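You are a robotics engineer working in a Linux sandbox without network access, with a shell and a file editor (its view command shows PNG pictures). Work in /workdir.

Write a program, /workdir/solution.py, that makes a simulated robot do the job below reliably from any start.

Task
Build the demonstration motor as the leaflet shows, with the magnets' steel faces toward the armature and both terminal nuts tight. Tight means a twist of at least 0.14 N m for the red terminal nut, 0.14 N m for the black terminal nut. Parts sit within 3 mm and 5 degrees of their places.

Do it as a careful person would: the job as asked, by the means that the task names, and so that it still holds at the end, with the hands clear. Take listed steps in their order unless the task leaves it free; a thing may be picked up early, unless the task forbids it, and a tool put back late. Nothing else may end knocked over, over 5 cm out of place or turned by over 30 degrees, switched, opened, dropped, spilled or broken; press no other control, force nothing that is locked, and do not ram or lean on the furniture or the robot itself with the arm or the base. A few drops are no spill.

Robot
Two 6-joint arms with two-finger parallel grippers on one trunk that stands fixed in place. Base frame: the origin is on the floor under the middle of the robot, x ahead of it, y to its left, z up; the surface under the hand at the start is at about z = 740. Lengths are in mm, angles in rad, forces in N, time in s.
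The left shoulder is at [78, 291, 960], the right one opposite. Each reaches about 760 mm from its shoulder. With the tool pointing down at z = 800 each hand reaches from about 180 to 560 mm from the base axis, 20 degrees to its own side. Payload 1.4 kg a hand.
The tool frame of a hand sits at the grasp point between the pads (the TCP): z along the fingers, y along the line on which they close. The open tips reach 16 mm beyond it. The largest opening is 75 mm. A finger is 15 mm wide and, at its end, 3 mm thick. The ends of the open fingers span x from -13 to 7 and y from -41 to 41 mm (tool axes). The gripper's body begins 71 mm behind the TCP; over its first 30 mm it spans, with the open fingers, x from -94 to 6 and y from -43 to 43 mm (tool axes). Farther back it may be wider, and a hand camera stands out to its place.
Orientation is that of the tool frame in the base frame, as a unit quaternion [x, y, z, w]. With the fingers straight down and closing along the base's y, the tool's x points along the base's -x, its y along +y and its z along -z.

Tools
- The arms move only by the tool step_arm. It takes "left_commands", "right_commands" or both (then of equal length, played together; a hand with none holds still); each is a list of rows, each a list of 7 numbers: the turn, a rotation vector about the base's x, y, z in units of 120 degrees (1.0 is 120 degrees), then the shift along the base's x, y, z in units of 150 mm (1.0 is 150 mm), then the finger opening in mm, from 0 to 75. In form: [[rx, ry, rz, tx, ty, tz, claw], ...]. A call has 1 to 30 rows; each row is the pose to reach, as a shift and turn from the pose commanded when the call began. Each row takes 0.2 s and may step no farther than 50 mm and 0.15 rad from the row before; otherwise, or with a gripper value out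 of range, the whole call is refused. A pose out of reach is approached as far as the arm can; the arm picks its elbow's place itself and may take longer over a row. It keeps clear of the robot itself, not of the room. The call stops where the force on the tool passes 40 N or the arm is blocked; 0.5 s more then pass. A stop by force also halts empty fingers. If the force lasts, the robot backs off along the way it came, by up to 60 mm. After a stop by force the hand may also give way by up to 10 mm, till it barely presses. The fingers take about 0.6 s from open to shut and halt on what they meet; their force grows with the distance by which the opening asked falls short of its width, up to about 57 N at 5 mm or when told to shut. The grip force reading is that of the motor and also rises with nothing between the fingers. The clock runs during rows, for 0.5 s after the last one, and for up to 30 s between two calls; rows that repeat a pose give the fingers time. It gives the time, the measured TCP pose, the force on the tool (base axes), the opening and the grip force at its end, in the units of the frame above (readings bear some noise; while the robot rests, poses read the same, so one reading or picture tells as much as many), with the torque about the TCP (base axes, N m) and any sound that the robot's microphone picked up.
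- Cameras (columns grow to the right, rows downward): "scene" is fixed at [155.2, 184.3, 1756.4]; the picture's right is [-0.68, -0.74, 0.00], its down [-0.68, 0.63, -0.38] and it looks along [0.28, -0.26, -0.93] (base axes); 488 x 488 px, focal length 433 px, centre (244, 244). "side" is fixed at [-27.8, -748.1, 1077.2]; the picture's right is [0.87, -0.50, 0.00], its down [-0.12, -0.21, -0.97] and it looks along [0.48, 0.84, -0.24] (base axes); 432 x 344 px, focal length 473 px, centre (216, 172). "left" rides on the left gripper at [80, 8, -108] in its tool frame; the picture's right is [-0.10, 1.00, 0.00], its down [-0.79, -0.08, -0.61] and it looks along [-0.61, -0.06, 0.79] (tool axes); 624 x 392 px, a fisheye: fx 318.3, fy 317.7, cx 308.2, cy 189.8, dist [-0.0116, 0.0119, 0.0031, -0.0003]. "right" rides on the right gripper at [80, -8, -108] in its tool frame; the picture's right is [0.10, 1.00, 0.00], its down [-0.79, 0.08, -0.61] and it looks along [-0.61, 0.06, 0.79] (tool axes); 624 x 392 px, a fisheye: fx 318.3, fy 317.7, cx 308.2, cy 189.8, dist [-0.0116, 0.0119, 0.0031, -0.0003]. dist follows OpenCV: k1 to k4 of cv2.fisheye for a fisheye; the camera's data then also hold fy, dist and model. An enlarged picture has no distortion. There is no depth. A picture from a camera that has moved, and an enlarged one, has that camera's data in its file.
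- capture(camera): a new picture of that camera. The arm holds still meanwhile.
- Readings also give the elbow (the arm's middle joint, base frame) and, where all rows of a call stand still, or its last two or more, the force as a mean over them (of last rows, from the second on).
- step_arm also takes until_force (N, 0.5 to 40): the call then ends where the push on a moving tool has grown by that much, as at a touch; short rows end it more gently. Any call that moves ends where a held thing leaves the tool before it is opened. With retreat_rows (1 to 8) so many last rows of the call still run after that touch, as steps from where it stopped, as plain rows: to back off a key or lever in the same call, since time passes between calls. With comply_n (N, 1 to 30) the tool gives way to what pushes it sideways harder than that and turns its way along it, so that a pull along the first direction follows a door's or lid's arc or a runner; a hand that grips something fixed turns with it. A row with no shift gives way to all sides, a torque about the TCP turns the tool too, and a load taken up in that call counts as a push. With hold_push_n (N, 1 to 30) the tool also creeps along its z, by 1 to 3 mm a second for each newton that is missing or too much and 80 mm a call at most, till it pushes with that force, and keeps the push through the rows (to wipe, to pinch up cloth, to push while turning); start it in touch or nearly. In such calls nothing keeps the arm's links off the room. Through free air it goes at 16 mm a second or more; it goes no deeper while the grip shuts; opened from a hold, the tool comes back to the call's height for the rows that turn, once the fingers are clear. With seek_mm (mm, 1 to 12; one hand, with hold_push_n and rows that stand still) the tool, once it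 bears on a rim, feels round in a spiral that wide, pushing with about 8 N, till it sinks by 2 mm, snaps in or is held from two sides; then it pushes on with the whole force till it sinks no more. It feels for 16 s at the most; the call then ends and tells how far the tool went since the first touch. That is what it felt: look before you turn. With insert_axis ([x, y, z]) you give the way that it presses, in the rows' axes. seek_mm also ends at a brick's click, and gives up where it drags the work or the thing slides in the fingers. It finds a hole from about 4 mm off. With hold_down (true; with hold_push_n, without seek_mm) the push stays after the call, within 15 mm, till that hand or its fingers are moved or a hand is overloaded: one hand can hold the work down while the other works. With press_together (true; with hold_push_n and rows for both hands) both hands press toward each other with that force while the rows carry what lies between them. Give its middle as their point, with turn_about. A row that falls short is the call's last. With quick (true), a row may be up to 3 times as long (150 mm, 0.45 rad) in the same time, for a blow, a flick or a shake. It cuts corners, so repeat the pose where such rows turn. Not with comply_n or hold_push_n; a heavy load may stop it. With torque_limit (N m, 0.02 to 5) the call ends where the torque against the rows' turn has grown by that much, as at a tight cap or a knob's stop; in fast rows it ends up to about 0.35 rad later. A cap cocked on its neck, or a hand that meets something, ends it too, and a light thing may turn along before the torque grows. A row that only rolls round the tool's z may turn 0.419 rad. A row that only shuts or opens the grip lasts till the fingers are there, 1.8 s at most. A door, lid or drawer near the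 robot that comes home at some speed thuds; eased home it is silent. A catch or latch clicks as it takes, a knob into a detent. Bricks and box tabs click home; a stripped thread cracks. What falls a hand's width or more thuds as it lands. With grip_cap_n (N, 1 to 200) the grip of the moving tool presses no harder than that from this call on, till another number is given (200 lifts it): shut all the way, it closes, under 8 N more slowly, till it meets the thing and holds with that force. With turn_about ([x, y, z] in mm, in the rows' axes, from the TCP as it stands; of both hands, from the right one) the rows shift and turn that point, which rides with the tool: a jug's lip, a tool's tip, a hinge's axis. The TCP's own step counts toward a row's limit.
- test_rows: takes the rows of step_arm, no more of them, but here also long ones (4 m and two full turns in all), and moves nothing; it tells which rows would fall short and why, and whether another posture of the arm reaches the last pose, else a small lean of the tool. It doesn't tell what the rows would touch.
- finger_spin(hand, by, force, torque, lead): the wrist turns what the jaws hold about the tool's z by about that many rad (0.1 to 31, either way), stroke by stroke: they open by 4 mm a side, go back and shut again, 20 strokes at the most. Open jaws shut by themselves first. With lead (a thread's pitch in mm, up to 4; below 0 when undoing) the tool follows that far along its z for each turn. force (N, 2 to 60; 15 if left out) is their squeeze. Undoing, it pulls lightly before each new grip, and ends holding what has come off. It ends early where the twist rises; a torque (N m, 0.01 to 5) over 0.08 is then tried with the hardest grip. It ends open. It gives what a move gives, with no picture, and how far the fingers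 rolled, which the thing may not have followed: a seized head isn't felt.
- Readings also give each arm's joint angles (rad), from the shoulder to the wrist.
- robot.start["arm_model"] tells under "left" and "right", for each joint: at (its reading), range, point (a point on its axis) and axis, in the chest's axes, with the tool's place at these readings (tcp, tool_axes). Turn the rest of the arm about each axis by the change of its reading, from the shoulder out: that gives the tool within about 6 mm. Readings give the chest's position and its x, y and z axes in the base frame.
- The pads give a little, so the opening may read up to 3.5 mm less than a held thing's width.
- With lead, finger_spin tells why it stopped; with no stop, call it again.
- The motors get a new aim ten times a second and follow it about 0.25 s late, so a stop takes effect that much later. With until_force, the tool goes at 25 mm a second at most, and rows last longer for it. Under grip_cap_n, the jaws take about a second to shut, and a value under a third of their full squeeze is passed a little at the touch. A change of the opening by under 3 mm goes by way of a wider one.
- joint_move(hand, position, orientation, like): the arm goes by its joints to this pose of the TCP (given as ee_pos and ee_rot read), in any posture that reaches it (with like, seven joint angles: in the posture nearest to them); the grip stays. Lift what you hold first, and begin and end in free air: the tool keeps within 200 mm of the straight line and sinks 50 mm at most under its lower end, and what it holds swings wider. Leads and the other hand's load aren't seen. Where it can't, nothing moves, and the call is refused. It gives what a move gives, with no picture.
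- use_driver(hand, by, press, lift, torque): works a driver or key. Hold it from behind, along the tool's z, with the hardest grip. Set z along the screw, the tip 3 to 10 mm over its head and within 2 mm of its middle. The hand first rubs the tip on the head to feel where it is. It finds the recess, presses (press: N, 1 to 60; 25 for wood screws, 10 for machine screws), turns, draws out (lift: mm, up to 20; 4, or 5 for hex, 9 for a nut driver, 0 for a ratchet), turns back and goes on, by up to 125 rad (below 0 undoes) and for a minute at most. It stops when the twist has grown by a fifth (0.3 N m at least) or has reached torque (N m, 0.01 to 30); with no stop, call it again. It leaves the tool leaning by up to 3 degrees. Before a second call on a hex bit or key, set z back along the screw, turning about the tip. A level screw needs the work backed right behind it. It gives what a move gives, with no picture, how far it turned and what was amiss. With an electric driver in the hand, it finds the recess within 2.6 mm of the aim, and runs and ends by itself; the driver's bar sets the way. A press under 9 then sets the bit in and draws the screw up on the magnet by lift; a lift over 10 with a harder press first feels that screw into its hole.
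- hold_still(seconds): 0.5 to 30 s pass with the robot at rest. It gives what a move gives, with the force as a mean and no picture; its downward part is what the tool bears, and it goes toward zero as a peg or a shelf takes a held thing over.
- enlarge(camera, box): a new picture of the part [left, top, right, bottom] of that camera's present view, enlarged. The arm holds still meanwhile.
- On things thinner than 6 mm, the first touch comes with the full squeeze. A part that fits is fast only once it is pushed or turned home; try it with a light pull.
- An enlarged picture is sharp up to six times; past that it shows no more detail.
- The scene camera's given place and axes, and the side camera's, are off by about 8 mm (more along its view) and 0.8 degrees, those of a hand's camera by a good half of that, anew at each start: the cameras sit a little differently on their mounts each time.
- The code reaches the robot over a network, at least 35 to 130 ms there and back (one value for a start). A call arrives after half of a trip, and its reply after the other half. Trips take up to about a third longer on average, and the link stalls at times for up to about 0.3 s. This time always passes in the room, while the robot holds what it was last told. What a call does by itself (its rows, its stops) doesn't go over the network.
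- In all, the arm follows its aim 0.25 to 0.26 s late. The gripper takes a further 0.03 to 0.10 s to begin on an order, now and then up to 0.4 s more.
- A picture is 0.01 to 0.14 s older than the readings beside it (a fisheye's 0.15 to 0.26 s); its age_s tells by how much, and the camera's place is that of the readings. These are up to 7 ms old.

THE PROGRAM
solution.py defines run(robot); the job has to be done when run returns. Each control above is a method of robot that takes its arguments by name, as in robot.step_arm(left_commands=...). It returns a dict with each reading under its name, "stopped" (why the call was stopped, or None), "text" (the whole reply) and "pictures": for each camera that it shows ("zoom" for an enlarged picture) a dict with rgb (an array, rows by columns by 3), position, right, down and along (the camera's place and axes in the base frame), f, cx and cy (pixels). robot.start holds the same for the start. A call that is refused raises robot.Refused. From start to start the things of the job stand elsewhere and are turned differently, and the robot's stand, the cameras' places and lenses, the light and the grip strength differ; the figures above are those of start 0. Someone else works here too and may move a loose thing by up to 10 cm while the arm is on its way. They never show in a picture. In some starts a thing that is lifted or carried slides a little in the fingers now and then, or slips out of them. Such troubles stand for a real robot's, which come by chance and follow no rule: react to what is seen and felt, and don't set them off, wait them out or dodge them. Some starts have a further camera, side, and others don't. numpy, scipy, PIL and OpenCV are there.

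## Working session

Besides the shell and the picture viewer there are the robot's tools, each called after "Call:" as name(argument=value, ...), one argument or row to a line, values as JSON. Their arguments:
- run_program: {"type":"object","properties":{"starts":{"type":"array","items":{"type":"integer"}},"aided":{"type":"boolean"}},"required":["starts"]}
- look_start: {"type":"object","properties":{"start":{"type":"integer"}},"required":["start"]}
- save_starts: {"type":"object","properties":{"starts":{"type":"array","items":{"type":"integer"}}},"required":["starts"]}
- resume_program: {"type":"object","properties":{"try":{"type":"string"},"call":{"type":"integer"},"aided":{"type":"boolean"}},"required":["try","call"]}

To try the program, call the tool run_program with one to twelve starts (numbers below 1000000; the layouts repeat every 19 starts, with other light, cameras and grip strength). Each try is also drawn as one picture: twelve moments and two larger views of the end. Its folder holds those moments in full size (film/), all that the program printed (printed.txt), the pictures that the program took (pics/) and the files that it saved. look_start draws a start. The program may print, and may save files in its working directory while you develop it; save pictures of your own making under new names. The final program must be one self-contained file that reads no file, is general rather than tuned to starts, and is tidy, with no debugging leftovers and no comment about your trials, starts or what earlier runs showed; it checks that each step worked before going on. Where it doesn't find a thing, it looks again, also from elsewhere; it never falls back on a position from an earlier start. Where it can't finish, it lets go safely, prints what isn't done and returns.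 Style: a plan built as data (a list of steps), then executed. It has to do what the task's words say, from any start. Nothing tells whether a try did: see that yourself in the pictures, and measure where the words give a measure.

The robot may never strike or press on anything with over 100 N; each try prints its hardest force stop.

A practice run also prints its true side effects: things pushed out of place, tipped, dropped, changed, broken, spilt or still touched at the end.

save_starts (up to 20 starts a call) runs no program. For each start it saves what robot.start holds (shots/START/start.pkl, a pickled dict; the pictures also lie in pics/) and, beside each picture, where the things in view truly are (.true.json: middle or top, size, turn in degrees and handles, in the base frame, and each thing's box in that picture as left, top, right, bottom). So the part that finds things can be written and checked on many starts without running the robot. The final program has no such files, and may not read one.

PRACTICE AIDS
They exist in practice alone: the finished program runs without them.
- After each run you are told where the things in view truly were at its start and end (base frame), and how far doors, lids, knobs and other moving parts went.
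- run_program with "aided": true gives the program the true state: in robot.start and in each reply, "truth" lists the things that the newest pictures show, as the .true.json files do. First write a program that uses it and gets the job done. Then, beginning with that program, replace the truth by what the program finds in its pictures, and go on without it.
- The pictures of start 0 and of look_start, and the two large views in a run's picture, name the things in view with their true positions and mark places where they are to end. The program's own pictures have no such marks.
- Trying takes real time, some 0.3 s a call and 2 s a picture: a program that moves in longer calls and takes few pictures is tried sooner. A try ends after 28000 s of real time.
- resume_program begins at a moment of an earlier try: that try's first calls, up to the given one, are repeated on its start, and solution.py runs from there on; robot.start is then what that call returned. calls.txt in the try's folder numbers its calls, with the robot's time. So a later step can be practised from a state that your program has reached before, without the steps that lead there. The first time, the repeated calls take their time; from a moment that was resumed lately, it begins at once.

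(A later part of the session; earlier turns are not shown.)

```bash
cd /workdir; cat src/g_bench.py
```

```text
# ----------------------------------------------------------------------------
# What is where on the table
# ----------------------------------------------------------------------------

SURE = 0.42
KIT = {ARMATURE: 1, POST: 2, RED_MAGNET: 1, BLUE_MAGNET: 1, HOLDER: 2, RED_NUT: 1, BLACK_NUT: 1}


class Thing:
    def __init__(self, kind, T):
        self.kind, self.T = kind, T


class Bench:
    """The base's pose, the loose parts, the seated parts (in the base's frame) and the fixtures."""

    def __init__(self, robot):
        self.robot, self.estimate = robot, Estimate()
        self.hands = [Hand(robot, name, self.estimate) for name in HANDS]
        self.scene = self.estimate.fixed_camera(Picture(robot.start['pictures']['scene']).told)
        self.ground = np.full(MAP_SIZE, 80, np.uint8)
        self.base, self.loose, self.seated, self.fixtures, self.phantoms = None, [], {}, [], []

    def mounted(self, base, but=None):
        parts = [(seat.kind.shape, base @ T) for seat, T in self.seated.items() if seat is not but]
        return [(BASE.shape, base)] + parts

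    def items(self, but=None):
        """The shape and pose of everything but one loose thing, one seat's part or the base with all on it."""
        loose = [(thing.kind.shape, thing.T) for thing in self.loose if thing is not but]
        return self.fixtures + loose + ([] if self.base is None or but is BASE else self.mounted(self.base, but))

    def relief(self, but=None):
        return Relief(self.items(but), self.ground)

    def around(self, T, but=None):
        """The shapes near a pose, which may hide it from a camera."""
        return [(shape, P, 0.0 if shape is BASE.shape else 0.8) for shape, P in self.items(but)
                if np.linalg.norm((P - T)[:2, 3]) < shape.radius + 130]

    def on_base(self, point):
        return self.base is not None and (np.abs(apply(inv(self.base), point)[:2]) < BASE_HALF).all()

    def support(self, kind, point):
        """The height on which a kind may lie near a point, and its poses on a fixture if one may be there."""
        known = [np.linalg.norm(T[:2, 3] - point[:2]) for shape, T in self.fixtures if shape is kind.fixture]
        perch = kind.perch if len(known) < KIT.get(kind, 1) or min(known) < 32 else []
        return TABLE + DECK * (kind is not BASE and self.on_base(point)), perch

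    # The whole table, from the scene camera or from a raised hand

    def overview(self, picture):
        """Maps the table's bounds from a scene picture, and gives the pixels where parts may be."""
        picture.T = self.scene(self.estimate)[0]
        arms = filled(picture, [points for hand in self.hands for points in hand.outlines()])
        allowed, self.ground = table_map(picture, arms)
        return allowed

    def open_table(self, picture, hand):
        """The pixels of a hand's picture where parts may be."""
        uv = np.moveaxis(np.mgrid[:picture.size[0], :picture.size[1]], 0, -1).reshape(-1, 2)
        free = Relief([], self.ground).under(picture.on_level(uv, TABLE + 10), 1) < TABLE + 85
        fingers = filled(picture, [apply(T, solid[2]) for shape, T, _ in hand.body() for solid in shape.solids], 5)
        return free.reshape(picture.size).T & ~fingers

    def find_base(self, picture, allowed):
        """Looks for the base where it was and all over the picture."""
        starts = [fit.T for fit in search(picture, allowed, BASE, [], self.support, 2)[:3]]
        fits = []
        for T in starts + ([] if self.base is None else [self.base]):
            parts = [(shape, P, 1.0) for shape, P in self.mounted(T)[1:]]
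            fits.append(judged_fit(picture, BASE.shape, T, level_spread(T, 2.5, 0.4, 0.3, 2.0), parts))
        self.base = levelled(best_of(fits).T) if best_of(fits).worth > SURE else None

    def find_parts(self, picture, allowed, kinds, hiding=(), finder=search, seat=None):
        """Adds the parts that the picture shows and that are not yet accounted for; one may be at that seat."""
        for shape, T in self.items():
            allowed = allowed & ~explained(picture, shape, T)
        for kind in kinds:
            others = list(hiding) + [(shape, T, 0.0) for shape, T in self.items()]
            fits = finder(picture, allowed, kind, others, self.support, 3 + KIT.get(kind, 0))
            if seat and seat.kind is kind and seat not in self.seated and self.base is not None:
                fits.append(self.fit_at(picture, seat))
            for fit in fits:
                fit.worth -= 0.2 * sum(thing.kind is kind and np.linalg.norm((thing.T - fit.T)[:2, 3]) < 15
                                       for thing in self.phantoms)
            for fit in ranked(fits):
                if fit.worth < SURE or not self.missing(kind):
                    break
                if any(overlap(kind.shape, fit.T, shape, T) > 0.3 for shape, T in self.items()
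                       if shape is not kind.fixture):
                    continue
                found = [(kind.shape, fit.T)]
                if kind is PLATE:
                    self.fixtures += found
                else:
                    self.loose.append(Thing(kind, fit.T))
                if is_perched(kind, fit.T) and self.support(kind, fit.T[:3, 3])[1]:
                    found.append(fixture_under(kind, fit.T))
                    self.fixtures = [(shape, T) for shape, T in self.fixtures
                                     if np.linalg.norm((T - fit.T)[:2, 3]) > 20] + found[1:]
                for shape, T in found:
                    allowed = allowed & ~explained(picture, shape, T)

    def missing(self, kind):
        known = [shape for shape, _ in self.items()].count(kind.shape)
        return max(0, KIT.get(kind, 1) - known)

    def wanted(self):
        return [kind for kind in KIT if self.missing(kind)]

    def fit_at(self, picture, seat):
        """A judged fit of a part that stands in or on its seat."""
        shape, T = seat.kind.shape, lifted(self.base @ seat.place, seat.depth / 2)
        return judged_fit(picture, shape, T, level_spread(T, 2.0, seat.depth / 2, 3.0, 3.0), self.around(T))

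    def find_again(self, picture, allowed, thing):
        """Keeps a thing that still lies where it did, or whose place the picture does not show."""
        shape, others = thing.kind.shape, self.around(thing.T)
        uv = picture.pixel(apply(thing.T, shape.corners))
        fit = judged_fit(picture, shape, thing.T, level_spread(thing.T, 2.0, 0.6, 0.3, 3.0), others)
        if fit.worth > SURE:
            self.loose.append(Thing(thing.kind, fit.T))
        elif (picture.at(allowed, uv) & picture.shows(uv)).mean() < 0.7:
            self.loose.append(thing)

    def survey(self, seat=None):
        """Finds everything anew with the scene camera; gives its picture, and the pixels of the open table."""
        picture = mosaic(self.robot)
        allowed = self.overview(picture)
        known, self.loose = self.loose, []
        self.fixtures = [item for item in self.fixtures if item[0] is not PLATE.shape]
        self.find_base(picture, allowed)
        for thing in known:
            self.find_again(picture, allowed, thing)
        self.find_parts(picture, allowed, [PLATE] + self.wanted(), seat=seat)
        if seat and self.missing(seat.kind):
            self.find_parts(picture, allowed, [seat.kind], finder=tumbled_search)
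        return picture, allowed

    # Single things, close up

    def sight_base(self, hand, picture, hiding=(), doubt=1.0):
        """The base's pose as this hand sees it, or None; the bench's own idea of it follows."""
        rng, fits = np.random.default_rng(0), []
        cov = level_spread(self.base, 3 * doubt, 1.5, 0.6, 1.5 * doubt)
        start, others = self.base, hand.body() + list(hiding) + self.around(self.base, BASE)
        while len(fits) < (2 if best_of(fits).worth > 0.6 else 8):
            for width in (cov, 0.3 * cov):
                parts = others + [(shape, T, 1.2) for shape, T in self.mounted(start)[1:]]
                fit = fit_edges(picture, BASE.shape, start, width, parts)
                start = fit.T
            fits.append(judged(picture, BASE.shape, fit, parts))
            scatter = np.linalg.cholesky(cov) @ rng.normal(size=6)
            start = self.base @ nudge(scatter * ([2, 2, 1, 1, 1, 2] if fits[1:] else 1))
        best = best_of(fits)
        if best.worth < 0.38:
            return None
        self.base = levelled(best.T)
        return best.T

    def sight_part(self, hand, thing):
        """A loose part's pose as this hand sees it from close by, or None."""
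        kind, shape = thing.kind, thing.kind.shape
        picture = hand.look(apply(thing.T, shape.corners), 34)
        others = hand.body() + self.around(thing.T, thing)

        def close_fit(T):
            return judged_fit(picture, shape, T, level_spread(T, 3.5, 1.2, 0.5, 3.0), others)

        guesses = [thing.T @ flip for flip in kind.flips]
        best = best_of(close_fit(T) for T in [thing.T] + [T for T in guesses if T[2, 2] > -0.9 or kind in NUTS])
        rivals = [free_fit(picture, kind, best.T, others)]
        if max(best.worth, rivals[0].worth) < 0.6 or rivals[0].worth > best.worth + 0.07:
            around = apply(thing.T, shape.middle) + np.c_[ring(shape.radius + 25, 12), np.zeros(12)]
            near = filled(picture, [around, apply(thing.T, shape.corners)], 20) & self.open_table(picture, hand)
            for other, T, _ in self.around(thing.T, thing):
                near &= ~explained(picture, other, T)
            found = best_of(close_fit(fit.T) for fit in search(picture, near, kind, others, self.support, 2)[:3])
            best = found if found.worth > best.worth + 0.03 else best
            rivals += tumbled_search(picture, near, kind, others, self.support, 1) if best.worth < 0.66 else []
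        best = best_of(rivals) if best_of(rivals).worth > best.worth + 0.07 else best
        return best.T if best.worth > 0.38 else None

    def sight_seat(self, hand, seat):
        """How the part at a seat stands in the base's frame, or None if none is there."""
        kind, shape = seat.kind, seat.kind.shape
        place = self.seated.get(seat, seat.place)
        picture = hand.look(np.vstack([apply(self.base @ place, shape.corners), self.deck_near(place)]), 5)
        base = self.sight_base(hand, picture, [(shape, self.base @ place, 1.5)])
        if base is None:
            raise Trouble('the base is not where it was')
        T, others = base @ place, hand.body() + self.around(base @ place, seat)

        def fitted(start, shift, tip):
            return judged_fit(picture, shape, start, spread(shift, tip), others)

        home = fitted(T, 0.6, 0.9)
        astray = best_of([fitted(lifted(T, share * seat.depth), 2.0, 3.0) for share in (0.0, 0.5, 1.0)]
                         + [fitted(T @ flip, 0.6, 0.9) for flip in kind.flips])
        best = astray if astray.worth > home.worth + 0.08 else home
        return inv(base) @ best.T if best.worth > 0.33 else None

    def deck_near(self, place):
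        return apply(self.base, np.c_[np.clip(place[:2, 3] + ring(65, 8), (-95, -70), BASE_HALF), np.full(8, DECK)])


def levelled(T):
    return flat(T[0, 3], T[1, 3], yaw_of(T))
```

```bash
cd /workdir; cat src/h_work.py src/i_run.py
```

```text
# ----------------------------------------------------------------------------
# The work
# ----------------------------------------------------------------------------

VIEWS = ((0.0, 0.25, 0.0), (-1.3, 0.1, 0.3), (1.3, 0.1, -0.3), (0.3, -0.15, 0.0))
SWEEP_POINTS = [np.array([x, y, TABLE]) for x in (340, 580) for y in (-420, -150, 150, 420)]
OFFERS = 12
THREAD, PITCH = 4.8, 0.8
RUN_DOWN = 2 * np.pi * THREAD / PITCH
# Twists as the wrist reads them (N m, its own friction included): briefly, and for long where the pads slip.
TIGHT, STEADILY_TIGHT = 0.24, 0.205


class Seat:
    """A part's place in the base's frame; it goes in by depth, into a hole or else over a stud.

    Leaning (degrees toward x and y), it finds the opening with its lowest corner from some mm off."""

    def __init__(self, kind, place, depth, leans, stud=None):
        self.kind, self.place, self.depth, self.stud = kind, place, depth, stud
        self.leans = np.radians([(x, y, 0) for x, y in leans])
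        self.mouth = np.r_[place[:2, 3] if stud is None else stud, place[2, 3] + depth]

    def short_of(self, lean):
        """The offset at which a leaning part is set on the rim, to be drawn back from there against the wall."""
        return -2.3 * np.sign(lean.round(3)) if self.stud is None else 1.5 * unit(lean)

    def offered(self, lean, shift):
        """What takes the part from its place to the seat's mouth, leaning and shifted."""
        return pose(self.mouth + shift, turn(np.cross(UP, lean))) @ pose(self.depth * UP - self.mouth)

    def holds(self, T, distance=2.3, degrees=4.5):
        """Whether a part with pose T in the base's frame is home; a nut may be anywhere on its thread."""
        for twin in self.kind.twins:
            D = inv(self.place) @ T @ twin
            shift = apply(D, self.kind.shape.middle) - self.kind.shape.middle
            if self.kind in NUTS:
                shift[2] -= np.clip(shift[2], -THREAD, 0)
            tipped_by = np.arccos(np.clip(D[0, 0] if self.kind is ARMATURE else D[2, 2], -1, 1))
            turned_by = 0.0 if self.kind in NUTS else abs(yaw_of(D))
            if np.linalg.norm(shift) < distance and max(tipped_by, turned_by) < np.radians(degrees):
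                return True
        return False


class Spanner:
    """A hand that turns a nut clockwise in strokes, each through an arc up to the tool pose end."""

    def __init__(self, hand, end, arc, width):
        self.hand, self.arc, self.width, self.wide = hand, arc, width, width + PLAY_TO_SPIN
        self.first = flat(0, 0, arc, 0) @ pose(rot=end[:3, :3])
        self.centre, self.trim, self.angle = end[:3, 3], np.zeros(3), 0.0

    def tool(self, angle, height=0.0):
        return pose(self.centre + self.trim + height * UP) @ flat(0, 0, -angle, 0) @ self.first

    def sweep(self, start, end):
        return [self.hand.motor(self.tool(a)) for a in np.linspace(start, end, int(abs(end - start) / 0.14) + 2)]

    def swing_back(self):
        back = self.sweep(self.angle, 0)
        self.hand.play([self.hand.aim] * 2 + back + back[-1:], [self.wide] * (len(back) + 3))

    def grip(self, force):
        hand = self.hand
        self.trim += np.clip(0.7 * (self.centre - hand.tool[:3, 3]), -4, 4)
        hand.play([hand.motor(self.tool(0))] * 7, [self.wide] * 2 + [0.0] * 5, grip_cap_n=force)
        if not -2.5 < hand.opening - self.width < 2.5:
            raise Trouble('the fingers did not close on the nut as they should')

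    def stroke(self):
        """Turns through the arc, and tells whether the nut ran freely."""
        free = self.hand.play(self.sweep(0, self.arc)[1:], torque_limit=0.1)
        self.angle = float(np.clip(-yaw_of(self.hand.tool @ inv(self.first)), 0, self.arc))
        return free

    def twist(self):
        """Turns on in small steps, pressing the base down, and tells whether the nut has come tight.

        A twist counts only while the fingertips are too high to catch on the brush holder."""
        hand, twists = self.hand, [0.0] * 9
        for angle in np.arange(0.06, self.arc, 0.06):
            hand.follow([self.tool(angle - behind, -10) for behind in (0.03, 0, 0)])
            self.angle = angle
            twists.append(hand.moment[2])
            if np.mean(twists[-3:]) >= TIGHT or np.mean(twists[-9:]) >= STEADILY_TIGHT:
                return hand.tool[2, 3] > self.centre[2] - 5.5
        return False


class Job:
    def __init__(self, robot):
        self.bench = Bench(robot)
        self.hands, self.load = self.bench.hands, None
        self.calibrated, self.turned = [], {}

    def employ(self, hand=None):
        """Parks the hands, all but this one."""
        for other in self.hands:
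            if other is not hand:
                other.park(self.bench.relief())
        return hand

    # Looking

    def look_round(self, seat=None):
        """Finds the base and all parts with the scene camera, and with the hands' cameras what that misses."""
        bench = self.bench
        self.employ()
        picture, allowed = bench.survey(seat)

        def seen(point):
            uv = picture.pixel(point + np.c_[np.vstack([ring(60, 12), ring(120, 24)]), np.zeros(36)])
            return (picture.at(allowed, uv) & picture.shows(uv)).mean() + 0.3 * (point[1] > 300)

        for point in sorted(SWEEP_POINTS, key=seen):
            if bench.base is not None and not (bench.wanted() and self.calibrated):
                break
            hand = self.employ(self.hands[int(point[1] < 0)])
            if self.face(hand, point, 380):
                view = hand.look(point + np.c_[ring(220, 8), np.zeros(8)])
                open_table = bench.open_table(view, hand)
                if bench.base is None:
                    bench.find_base(view, open_table)
                bench.find_parts(view, open_table, bench.wanted(), hand.body())
        if bench.base is None:
            raise Trouble('the base is not to be seen')
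        return picture

    def face(self, hand, point, distance, *attitude):
        """Brings a hand's camera before a point, high above all parts, if the arm can."""
        relief = Relief([], np.maximum(self.bench.ground, 75))
        T = hand.vantage(point, distance, relief, *attitude)
        if T is not None:
            hand.travel(T, relief, 75)
        return T is not None

    def calibrate(self):
        """Learns from views of the base how the arms and the cameras truly stand."""
        bench, estimate = self.bench, self.bench.estimate
        picture = self.look_round()
        base = estimate.standing(bench.base, spread((15, 15, 0.05), (0.02, 0.02, 3)))
        fit = judged_fit(picture, BASE.shape, bench.base, spread((3, 3, 10), 1.0), [])
        if fit.worth > SURE:
            estimate.learn(bench.scene, base, inv(picture.T) @ fit.T, fit.info)
        for hand in self.hands:
            for attitude in VIEWS * (hand not in self.calibrated):
                if self.face(self.employ(hand), bench.base[:3, 3], 265, *attitude):
                    base = self.learn_from_base(hand, base)
            self.calibrated.append(hand)
        bench.loose, bench.fixtures = [], []
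        self.look_round()

    def learn_from_base(self, hand, base):
        """Adds one view to the estimate, and gives the unknown that stands for the base's pose."""
        estimate, shape, rng = self.bench.estimate, BASE.shape, np.random.default_rng(0)
        eye, others, best = hand.arm.eye(hand.q), hand.body(), None
        picture = hand.look(apply(base(estimate)[0], shape.corners), 20)
        Z, cov = estimate.expect(eye, base)
        expected, wide = picture.T @ Z, 2 * cov + spread((2, 2, 0.3), (0.1, 0.1, 1))
        for k in range(16):
            start = expected @ nudge(np.linalg.cholesky(wide) @ rng.normal(size=6) * (k > 0))
            start = fit_edges(picture, shape, start, wide, others, expected).T
            fit = judged_fit(picture, shape, start, spread(3, 1.5), others)
            best = fit if best is None or fit.worth > best.worth else best
            if best.worth > 0.6:
                break
        if best.worth < SURE:
            raise Trouble('the base is not where it was')
        miss = gap(expected, best.T)
        if miss @ np.linalg.solve(cov + best.cov, miss) > 30:
            base = estimate.standing(base(estimate)[0], spread((15, 15, 0.05), (0.02, 0.02, 8)))
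        estimate.learn(eye, base, inv(picture.T) @ best.T, best.info)
        self.bench.base = levelled(base(estimate)[0])
        return base

    def see_base(self, hand, place=np.eye(4), doubt=1.0):
        """The base's pose as this hand sees it round a place; what the hand holds is measured as well."""
        bench, load = self.bench, self.load
        points, hiding = bench.deck_near(place), []
        if load:
            points = np.vstack([points, apply(load.T, load.kind.shape.corners)])
        picture = hand.look(points, 5 * doubt ** 2)
        if load:
            if not load.refit(picture, bench.around(load.T)):
                raise Trouble(f'the {load.kind.name} is not seen between the fingers')
            hiding = [(load.kind.shape, load.T, 1.5)]
        base = bench.sight_base(hand, picture, hiding, doubt)
        if base is None:
            raise Trouble('the base is not where it was')
        return base

    # Picking up and putting down

    def see_part(self, hand, thing):
        """Looks at a loose part from close by, and tells whether it lies as was thought."""
        bench, expected = self.bench, thing.T
        thing.T = bench.sight_part(hand, thing)
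        if thing.T is None:
            bench.loose.remove(thing)
            bench.phantoms.append(Thing(thing.kind, expected))
            raise Trouble(f'the {thing.kind.name} is not where it was')
        change = gap(expected, thing.T)
        return np.linalg.norm(change[:3]) < 9 and np.linalg.norm(change[3:]) < 0.15

    def take(self, thing, choose):
        """Picks a thing up with the move that choose gives for where it lies, and returns that move."""
        bench, kind = self.bench, thing.kind
        for _ in range(10):
            move = choose()
            if move is None:
                hand = self.stand_over(thing.T)
                if not hand or (self.see_part(hand, thing) and choose() is None):
                    self.push_free(thing)
                continue
            hand, tool = self.employ(move.hand), thing.T @ move.grip
            claw = move.width + play_at(bench.relief(thing), tool, move.width)
            with suppress(OutOfReach):
                if move.target is not None:
                    end = move.target @ move.grip
                    hand.way_to(lifted(end, HOVER), bench.relief(), gripper(0, move.width), [end])
                hand.travel(backed(tool, HOVER), bench.relief(), claw, then=[tool])
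                if self.see_part(hand, thing):
                    break
        else:
            raise Trouble(f'no grip reaches the {kind.name}')
        hand.descend(thing.T @ move.grip, (22, 9, 0))
        hand.shut()
        if not move.width - 4 < hand.opening < move.width + 2.5:
            hand.failures.append(tool)
            raise Trouble(f'the fingers did not close on the {kind.name} as they should')
        slack = gap(thing.T @ move.grip, hand.tool) * (1, 0, 1, 0, 1, 0)
        self.load = Load(hand, kind, move.grip @ nudge(slack))
        bench.loose.remove(thing)
        hand.slide(lifted(hand.tool, 20), lifted(hand.tool, 35), step=10)
        self.see_load()
        return move

    def push_free(self, thing):
        """Pushes a part that no grip reaches into the open, with the tips of the shut fingers."""
        push = best_push(self.hands, thing, self.bench)
        if push is None:
            raise Trouble(f'the {thing.kind.name} is out of reach')
        hand, start, end = push
        self.employ(hand).travel(lifted(start, HOVER), self.bench.relief(), 0.0, then=[start, end])
        trim = hand.descend(start, (22, 9, 0))
        hand.slide(pose(trim) @ end, step=5)
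        hand.slide(lifted(hand.tool, HOVER), step=12)
        hand.failures.append(start)
        raise Trouble(f'the {thing.kind.name} had to be pushed free')

    def see_load(self):
        load = self.load
        load.refit(load.hand.look(apply(load.T, load.kind.shape.corners), 40), self.bench.around(load.T))

    def let_go(self):
        load, self.load = self.load, None
        load.hand.release(play_at(self.bench.relief(), lifted(load.hand.tool, 3), load.width))
        load.hand.slide(backed(load.hand.tool, HOVER), step=12)

    def put_down(self, target=None, keep_free=()):
        """Stands the held part on the table: at the target, or else at the easiest open place."""
        bench, load = self.bench, self.load
        hand, kind, relief = load.hand, load.kind, Relief(self.bench.items() + list(keep_free), self.bench.ground)
        if target is None:
            places = resting_places(kind, relief, kind.rests, np.radians(np.arange(0, 360, 20)))
            tools = places @ load.grip
            cost = reach_cost(hand, tools) + crowding_cost(relief, lifted(tools, 2), load.width)
            target = places[(cost + 3 * (places[:, 2, 2] < 0.9) + np.abs(places[:, 1, 3]) / 300).argmin()]
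        hand.travel(lifted(target @ load.grip, 22), bench.relief(), load=load.points(), then=[target @ load.grip])
        self.see_load()
        hand.descend(target @ load.grip, (14, 6, -1.5))
        self.let_go()
        bench.loose.append(Thing(kind, target))

    def place_base(self, seats):
        """Slides the base to where the arms reach all its seats, after clearing the way."""
        bench = self.bench
        for _ in range(6):
            drag = best_drag(bench, seats)
            if drag is None:
                return
            move, blocking = drag
            if blocking:
                thing = blocking[0]
                self.take(thing, lambda: easiest_move(self.hands, thing.kind, thing.T, bench.relief(thing)))
                self.put_down(keep_free=[(BASE.shape, T) for T in drag_path(bench.base, move.target, 8)])
            else:
                self.slide_base(move)

    def slide_base(self, move):
        bench, hand = self.bench, self.employ(move.hand)
        tool, end = bench.base @ move.grip, move.target @ move.grip
        hand.travel(lifted(tool, HOVER), bench.relief(), move.width + PLAY_TO_PINCH, then=[tool, end])
        base = self.see_base(hand, move.grip, 1.5)
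        hand.descend(base @ move.grip, (22, 10, 0))
        hand.shut()
        if abs(hand.opening - move.width) > 3.5:
            hand.failures.append(tool)
            raise Trouble('the fingers did not close on the base as they should')
        grip = inv(levelled(base)) @ hand.tool
        hand.slide(*(lifted(drag_path(base, move.target)[1:], 1.0) @ grip), step=9)
        bench.base = levelled(hand.tool @ inv(grip))
        hand.release(PLAY_TO_PINCH)
        hand.slide(lifted(hand.tool, HOVER), step=12)
        self.see_base(hand, move.grip, 1.5)

    # Seating a part

    def fit(self, seat):
        """Brings a part of the right kind to its seat, by way of the table if it has to be gripped anew."""
        bench, kind = self.bench, seat.kind
        for thing in [thing for thing in bench.loose if thing.kind is kind]:
            if seat not in bench.seated and seat.holds(inv(bench.base) @ thing.T, 8 + seat.depth, 20):
                bench.loose.remove(thing)
                self.confirm([seat])
        for _ in range(5):
            if seat not in bench.seated:
                self.bring(seat)
        if seat not in bench.seated:
            raise Trouble(f'the {kind.name} does not stay in its seat')

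    def bring(self, seat):
        bench = self.bench

        def way(thing):
            return next_move(self.hands, thing.kind, thing.T, bench.base @ seat.place, bench.relief(thing))

        things = [thing for thing in bench.loose if thing.kind is seat.kind]
        if not things:
            raise Trouble(f'no {seat.kind.name} is to be seen')
        things = [thing for thing in things if bench.on_base(apply(thing.T, thing.kind.heart))] or things
        thing = min(things, key=lambda thing: getattr(way(thing), 'cost', NEVER)) if things[1:] else things[0]
        move = self.take(thing, lambda: way(thing))
        if move.final:
            self.insert(seat, inv(bench.base) @ move.target)
            self.let_go()
            self.confirm([seat], move.hand)
        else:
            self.put_down(move.target)

    def stand_over(self, T, *attitude):
        """Brings the camera of the nearer hand, or else of the other, before a place; gives that hand or None."""
        for hand in sorted(self.hands, key=lambda hand: np.linalg.norm(hand.chain.foot - T[:3, 3])):
            with suppress(OutOfReach):
                if self.face(self.employ(hand), T[:3, 3], 230, *attitude):
                    return hand
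        return None

    def confirm(self, seats, hand=None):
        """Looks, from several sides if need be, whether these parts are home; one that is not counts as loose."""
        bench, votes, astray = self.bench, dict.fromkeys(seats, 0), {}
        for attitude in ([None] if hand else []) + list(VIEWS):
            if votes and attitude:
                hand = self.stand_over(bench.base @ (seats[0].place if len(seats) == 1 else np.eye(4)), *attitude)
            for seat in list(votes) if hand else []:
                T = bench.sight_seat(hand, seat)
                if T is not None and seat.holds(T):
                    votes[seat] += 1
                elif T is not None:
                    votes[seat] -= 1
                    astray[seat] = Thing(seat.kind, bench.base @ T)
                if votes[seat] > 0:
                    bench.seated.setdefault(seat, seat.place)
                    del votes[seat]
        for seat in votes:
            bench.seated.pop(seat, None)
            if seat not in astray:
                bench.phantoms.append(Thing(seat.kind, bench.base @ seat.place))
                raise Trouble(f'the {seat.kind.name} is not in its seat')
            bench.loose.append(astray[seat])

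    def inspect(self, seats):
        """Looks whether these parts are all still home, and puts back any that is not."""
        self.confirm([seat for seat in seats if seat in self.bench.seated])
        for seat in seats:
            self.fit(seat)

    def insert(self, seat, place):
        """Lowers the held part into its seat, which it fits with less than a millimetre to spare."""
        bench, load, hand = self.bench, self.load, self.load.hand
        relief = bench.relief()

        def tool(lean, height):
            return bench.base @ seat.offered(lean, 3 * unit(lean) + height * UP) @ place @ load.grip

        def cost(lean, height=0.0, play=0.0):
            T = tool(lean, height)[None]
            return (reach_cost(hand, T) + crowding_cost(relief, T, load.width, play))[0]

        leans = [lean for lean in seat.leans if cost(lean) < NEVER] or [np.zeros(3)]
        leans.sort(key=lambda lean: round(cost(lean) / 1.5))
        points = np.vstack([gripper(0, load.width), load.points()])
        clear = max(25.0, 12 - relief.clearance(apply(tool(leans[0], 0), points), 9))
        hand.travel(tool(leans[0], clear), relief, load=load.points(), then=[tool(np.zeros(3), -seat.depth)])
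        self.see_base(hand, place)
        if cost(np.zeros(3), 2.8 - seat.depth, LEAST_PLAY) >= NEVER:
            raise Trouble(f'the {seat.kind.name} has slid too far in the fingers')
        hand.slide(tool(leans[0], clear), tool(leans[0], 18), step=10)
        for k in range(OFFERS):
            if self.offer(seat, place, leans[k % len(leans)]):
                return
            hand.slide(lifted(hand.tool, 14), step=6)
        hand.failures.append(tool(np.zeros(3), 0))
        raise Trouble(f'the {seat.kind.name} does not go into its seat')

    def offer(self, seat, place, lean):
        """Sets the held part on its seat's rim, feels for the opening and presses it home; tells whether it went in."""
        load, hand, base = self.load, self.load.hand, self.bench.base
        short, upright = seat.short_of(lean), np.zeros(3)

        def tool(lean, shift):
            return base @ seat.offered(lean, shift) @ place @ load.grip

        def sunk():
            """How far the part is in; beside the opening it is not in at all."""
            off = apply(inv(base) @ load.T @ inv(place), seat.mouth) - seat.mouth
            return seat.depth - off[2] if np.linalg.norm(off[:2]) < 5 else 0.0

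        def feel(path):
            hand.bend([hand.arm.angles(tool(*step)) + lag for step in path])

        hand.descend(tool(lean, short), (13, 5.5), step=3)
        base, lag = self.see_base(hand, place), hand.lag()
        path = [(lean, short + h * UP) for h in np.linspace(4, -5, 8)]
        if lean.any():
            drawn = -short - 3.5 * unit(short)
            path += [(lean, short + s * (drawn - short) - 5 * UP) for s in np.arange(1, 9) / 8]
            path += [(lean * (1 - s), drawn - (5 + 3 * s) * UP) for s in np.arange(1, 9) / 8]
            path += [(upright, drawn * (1 - s) - 8 * UP) for s in np.arange(1, 5) / 4]
        feel(path)
        if sunk() < 2.2:
            feel([(upright, np.array([4 * s * np.cos(17 * s), 4 * s * np.sin(17 * s), -4 - 3 * s]))
                  for s in np.arange(1, 25) / 24])
        if sunk() > 2.2:
            hand.follow([tool(upright, -h * UP) for h in np.linspace(sunk() + 2, seat.depth + 9, 12)])
            if sunk() < seat.depth - 1.2:
                wiggle = np.vstack([ring(3, 8), ring(3, 8), np.zeros((2, 2))])
                hand.follow([tool(upright, np.r_[xy, -seat.depth - 14]) for xy in wiggle])
        return sunk() > max(2.2, seat.depth - 3.2)

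    # Tightening a nut

    def tighten(self, seat):
        """Runs a nut down its stud stroke by stroke, then twists it tight with the hardest grip."""
        bench, turned = self.bench, self.turned.setdefault(seat, [])
        self.fit(seat)
        spanner = self.reach_nut(seat)
        hand = spanner.hand

        def regrip(force, look):
            spanner.swing_back()
            if look:
                spanner.centre = self.see_nut(hand, seat)
            spanner.grip(force)

        for stroke in range(int(2 * RUN_DOWN / spanner.arc)):
            regrip(20, stroke % 3 == 0)
            free = spanner.stroke()
            turned.append(spanner.angle)
            if not free or sum(turned) > 1.5 * RUN_DOWN:
                regrip(200, True)
                tight = spanner.twist()
                turned.append(spanner.angle)
                if tight:
                    break
        else:
            raise Trouble(f'the {seat.kind.name} does not get tight')
        hand.release(PLAY_TO_SPIN)
        hand.slide(lifted(hand.tool, HOVER), step=12)
        self.see_base(hand, seat.place, 2.0)
        self.see_nut(hand, seat)
        if sum(turned) < 0.8 * RUN_DOWN and (seat.place - bench.seated[seat])[2, 3] < 0.7 * THREAD:
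            hand.failures.append(spanner.tool(spanner.angle))
            raise Trouble(f'the {seat.kind.name} is not down on its brush holder')

    def reach_nut(self, seat):
        """Sets the open fingers of the hand that has the widest free arc round a nut."""
        bench = self.bench
        costs = arc_costs(self.hands, bench.base[None], seat, bench.relief(seat), bench.base)[:, 0]
        if costs.min() >= NEVER:
            raise Trouble(f'there is no room to turn the {seat.kind.name}')
        h, n, k = np.unravel_index(costs.argmin(), costs.shape)
        hand, arc = self.employ(self.hands[h]), ARC_STEP * ARC_LENGTHS[n]
        spanner = Spanner(hand, bench.base @ spin_poses(seat)[k], arc, seat.kind.widths[0])
        hand.travel(spanner.tool(0, HOVER), bench.relief(), spanner.wide,
                    then=[spanner.tool(angle) for angle in (0, arc / 2, arc)])
        self.see_base(hand, seat.place)
        spanner.centre = self.see_nut(hand, seat)
        spanner.trim = hand.descend(spanner.tool(0), (22, 9, 0))
        return spanner

    def see_nut(self, hand, seat):
        """Follows a nut on its stud, and gives the point where the fingers are to turn it."""
        bench, shape = self.bench, seat.kind.shape
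        place = bench.seated[seat]
        T = bench.base @ place
        picture = hand.look(np.vstack([apply(T, shape.corners), bench.deck_near(place)]), 0)
        base = bench.sight_base(hand, picture)
        T = T if base is None else base @ place
        fit = judged_fit(picture, shape, T, level_spread(T, 2.5, 1.8, 0.3, 0.1), hand.body() + bench.around(T, seat))
        if fit.worth < 0.3:
            del bench.seated[seat]
            raise Trouble(f'the {seat.kind.name} is not on its stud')
        sunk = np.clip((fit.T - T)[2, 3] + (place - seat.place)[2, 3], -THREAD, 0)
        bench.seated[seat] = lifted(seat.place, sunk)
        return np.r_[fit.T[:2, 3], T[2, 3] + (spin_poses(seat)[0] - place)[2, 3]]

    # Getting out of trouble

    def clear_hands(self):
        """Puts down what is held, and takes both hands out of the way."""
        for hand in self.hands:
            if self.load and self.load.hand is hand and self.load.is_held():
                hand.rise(35)
                self.see_load()
                self.put_down()
            elif not hand.parked:
                self.load = None if self.load and self.load.hand is hand else self.load
                hand.release(10)
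                hand.rise(max(0.0, TABLE + 120 - hand.tool[2, 3]) + 5)
        self.employ()


# ----------------------------------------------------------------------------
# The plan, as the leaflet has it
# ----------------------------------------------------------------------------

UPRIGHT = [(0, 0)]
CORNERS = [(7, 5), (-7, -5), (-7, 5), (7, -5)]
STUD_POST = Seat(POST, flat(64, 0, 0, DECK - 12), 12, UPRIGHT + CORNERS)
FAR_POST = Seat(POST, flat(-64, 0, 0, DECK - 12), 12, UPRIGHT + CORNERS)
BEARINGS = Seat(ARMATURE, flat(0, 0, 0, DECK + 33.8), 10.5, UPRIGHT)
SOUTH = Seat(BLUE_MAGNET, flat(-22, 32, np.pi, DECK - 8.5), 8.5, [(5, 7), (-5, 7)])
NORTH = Seat(RED_MAGNET, flat(-22, -32, 0, DECK - 8.5), 8.5, [(5, -7), (-5, -7)])
MINUS_BRUSH = Seat(HOLDER, flat(34, 31.85, np.pi, DECK - 3), 22.5, [(0, 10), (7, 7), (-7, 7)], (34, 46))
PLUS_BRUSH = Seat(HOLDER, flat(34, -31.85, 0, DECK - 3), 22.5, [(0, -10), (7, -7), (-7, -7)], (34, -46))
MINUS = Seat(BLACK_NUT, flat(34, 46, 0, DECK + 15), 4.5, ring(12, 8), (34, 46))
PLUS = Seat(RED_NUT, flat(34, -46, 0, DECK + 15), 4.5, ring(12, 8), (34, -46))
SEATS = [STUD_POST, FAR_POST, BEARINGS, SOUTH, NORTH, MINUS_BRUSH, PLUS_BRUSH, MINUS, PLUS]

PLAN = [
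    ('find the kit and calibrate the arms', Job.calibrate, ()),
    ('set the base within reach', Job.place_base, (SEATS,)),
    ('stand a post in the slot by the studs', Job.fit, (STUD_POST,)),
    ('stand a post in the other slot', Job.fit, (FAR_POST,)),
    ('lay the armature in the posts', Job.fit, (BEARINGS,)),
    ('stand the blue magnet at S', Job.fit, (SOUTH,)),
    ('stand the red magnet at N', Job.fit, (NORTH,)),
    ('put a brush holder on the minus stud', Job.fit, (MINUS_BRUSH,)),
    ('put a brush holder on the plus stud', Job.fit, (PLUS_BRUSH,)),
    ('screw the black nut tight on the minus stud', Job.tighten, (MINUS,)),
    ('screw the red nut tight on the plus stud', Job.tighten, (PLUS,)),
    ('see that the loose-fitting parts are still home', Job.inspect, (SEATS[:5],)),
    ('take the hands clear', Job.employ, ()),
]
ATTEMPTS = 10


def perform(job, name, action, arguments, refusal):
    """Does one step; after any trouble it clears the hands, looks round and tries again."""
    seat = next((argument for argument in arguments if isinstance(argument, Seat)), None)
    for attempt in range(ATTEMPTS):
        try:
            if attempt:
                job.clear_hands()
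                job.look_round(seat)
            action(job, *arguments)
            return True
        except (Trouble, refusal, ValueError, IndexError) as trouble:
            print(f'{name}: {trouble}')
    return False


def run(robot):
    job = Job(robot)
    for number, (name, action, arguments) in enumerate(PLAN):
        if not perform(job, name, action, arguments, robot.Refused):
            perform(job, 'let go', Job.clear_hands, (), robot.Refused)
            print('Not done:', '; '.join(step[0] for step in PLAN[number:]))
            return
    print('The motor is built and both nuts are tight.')
```

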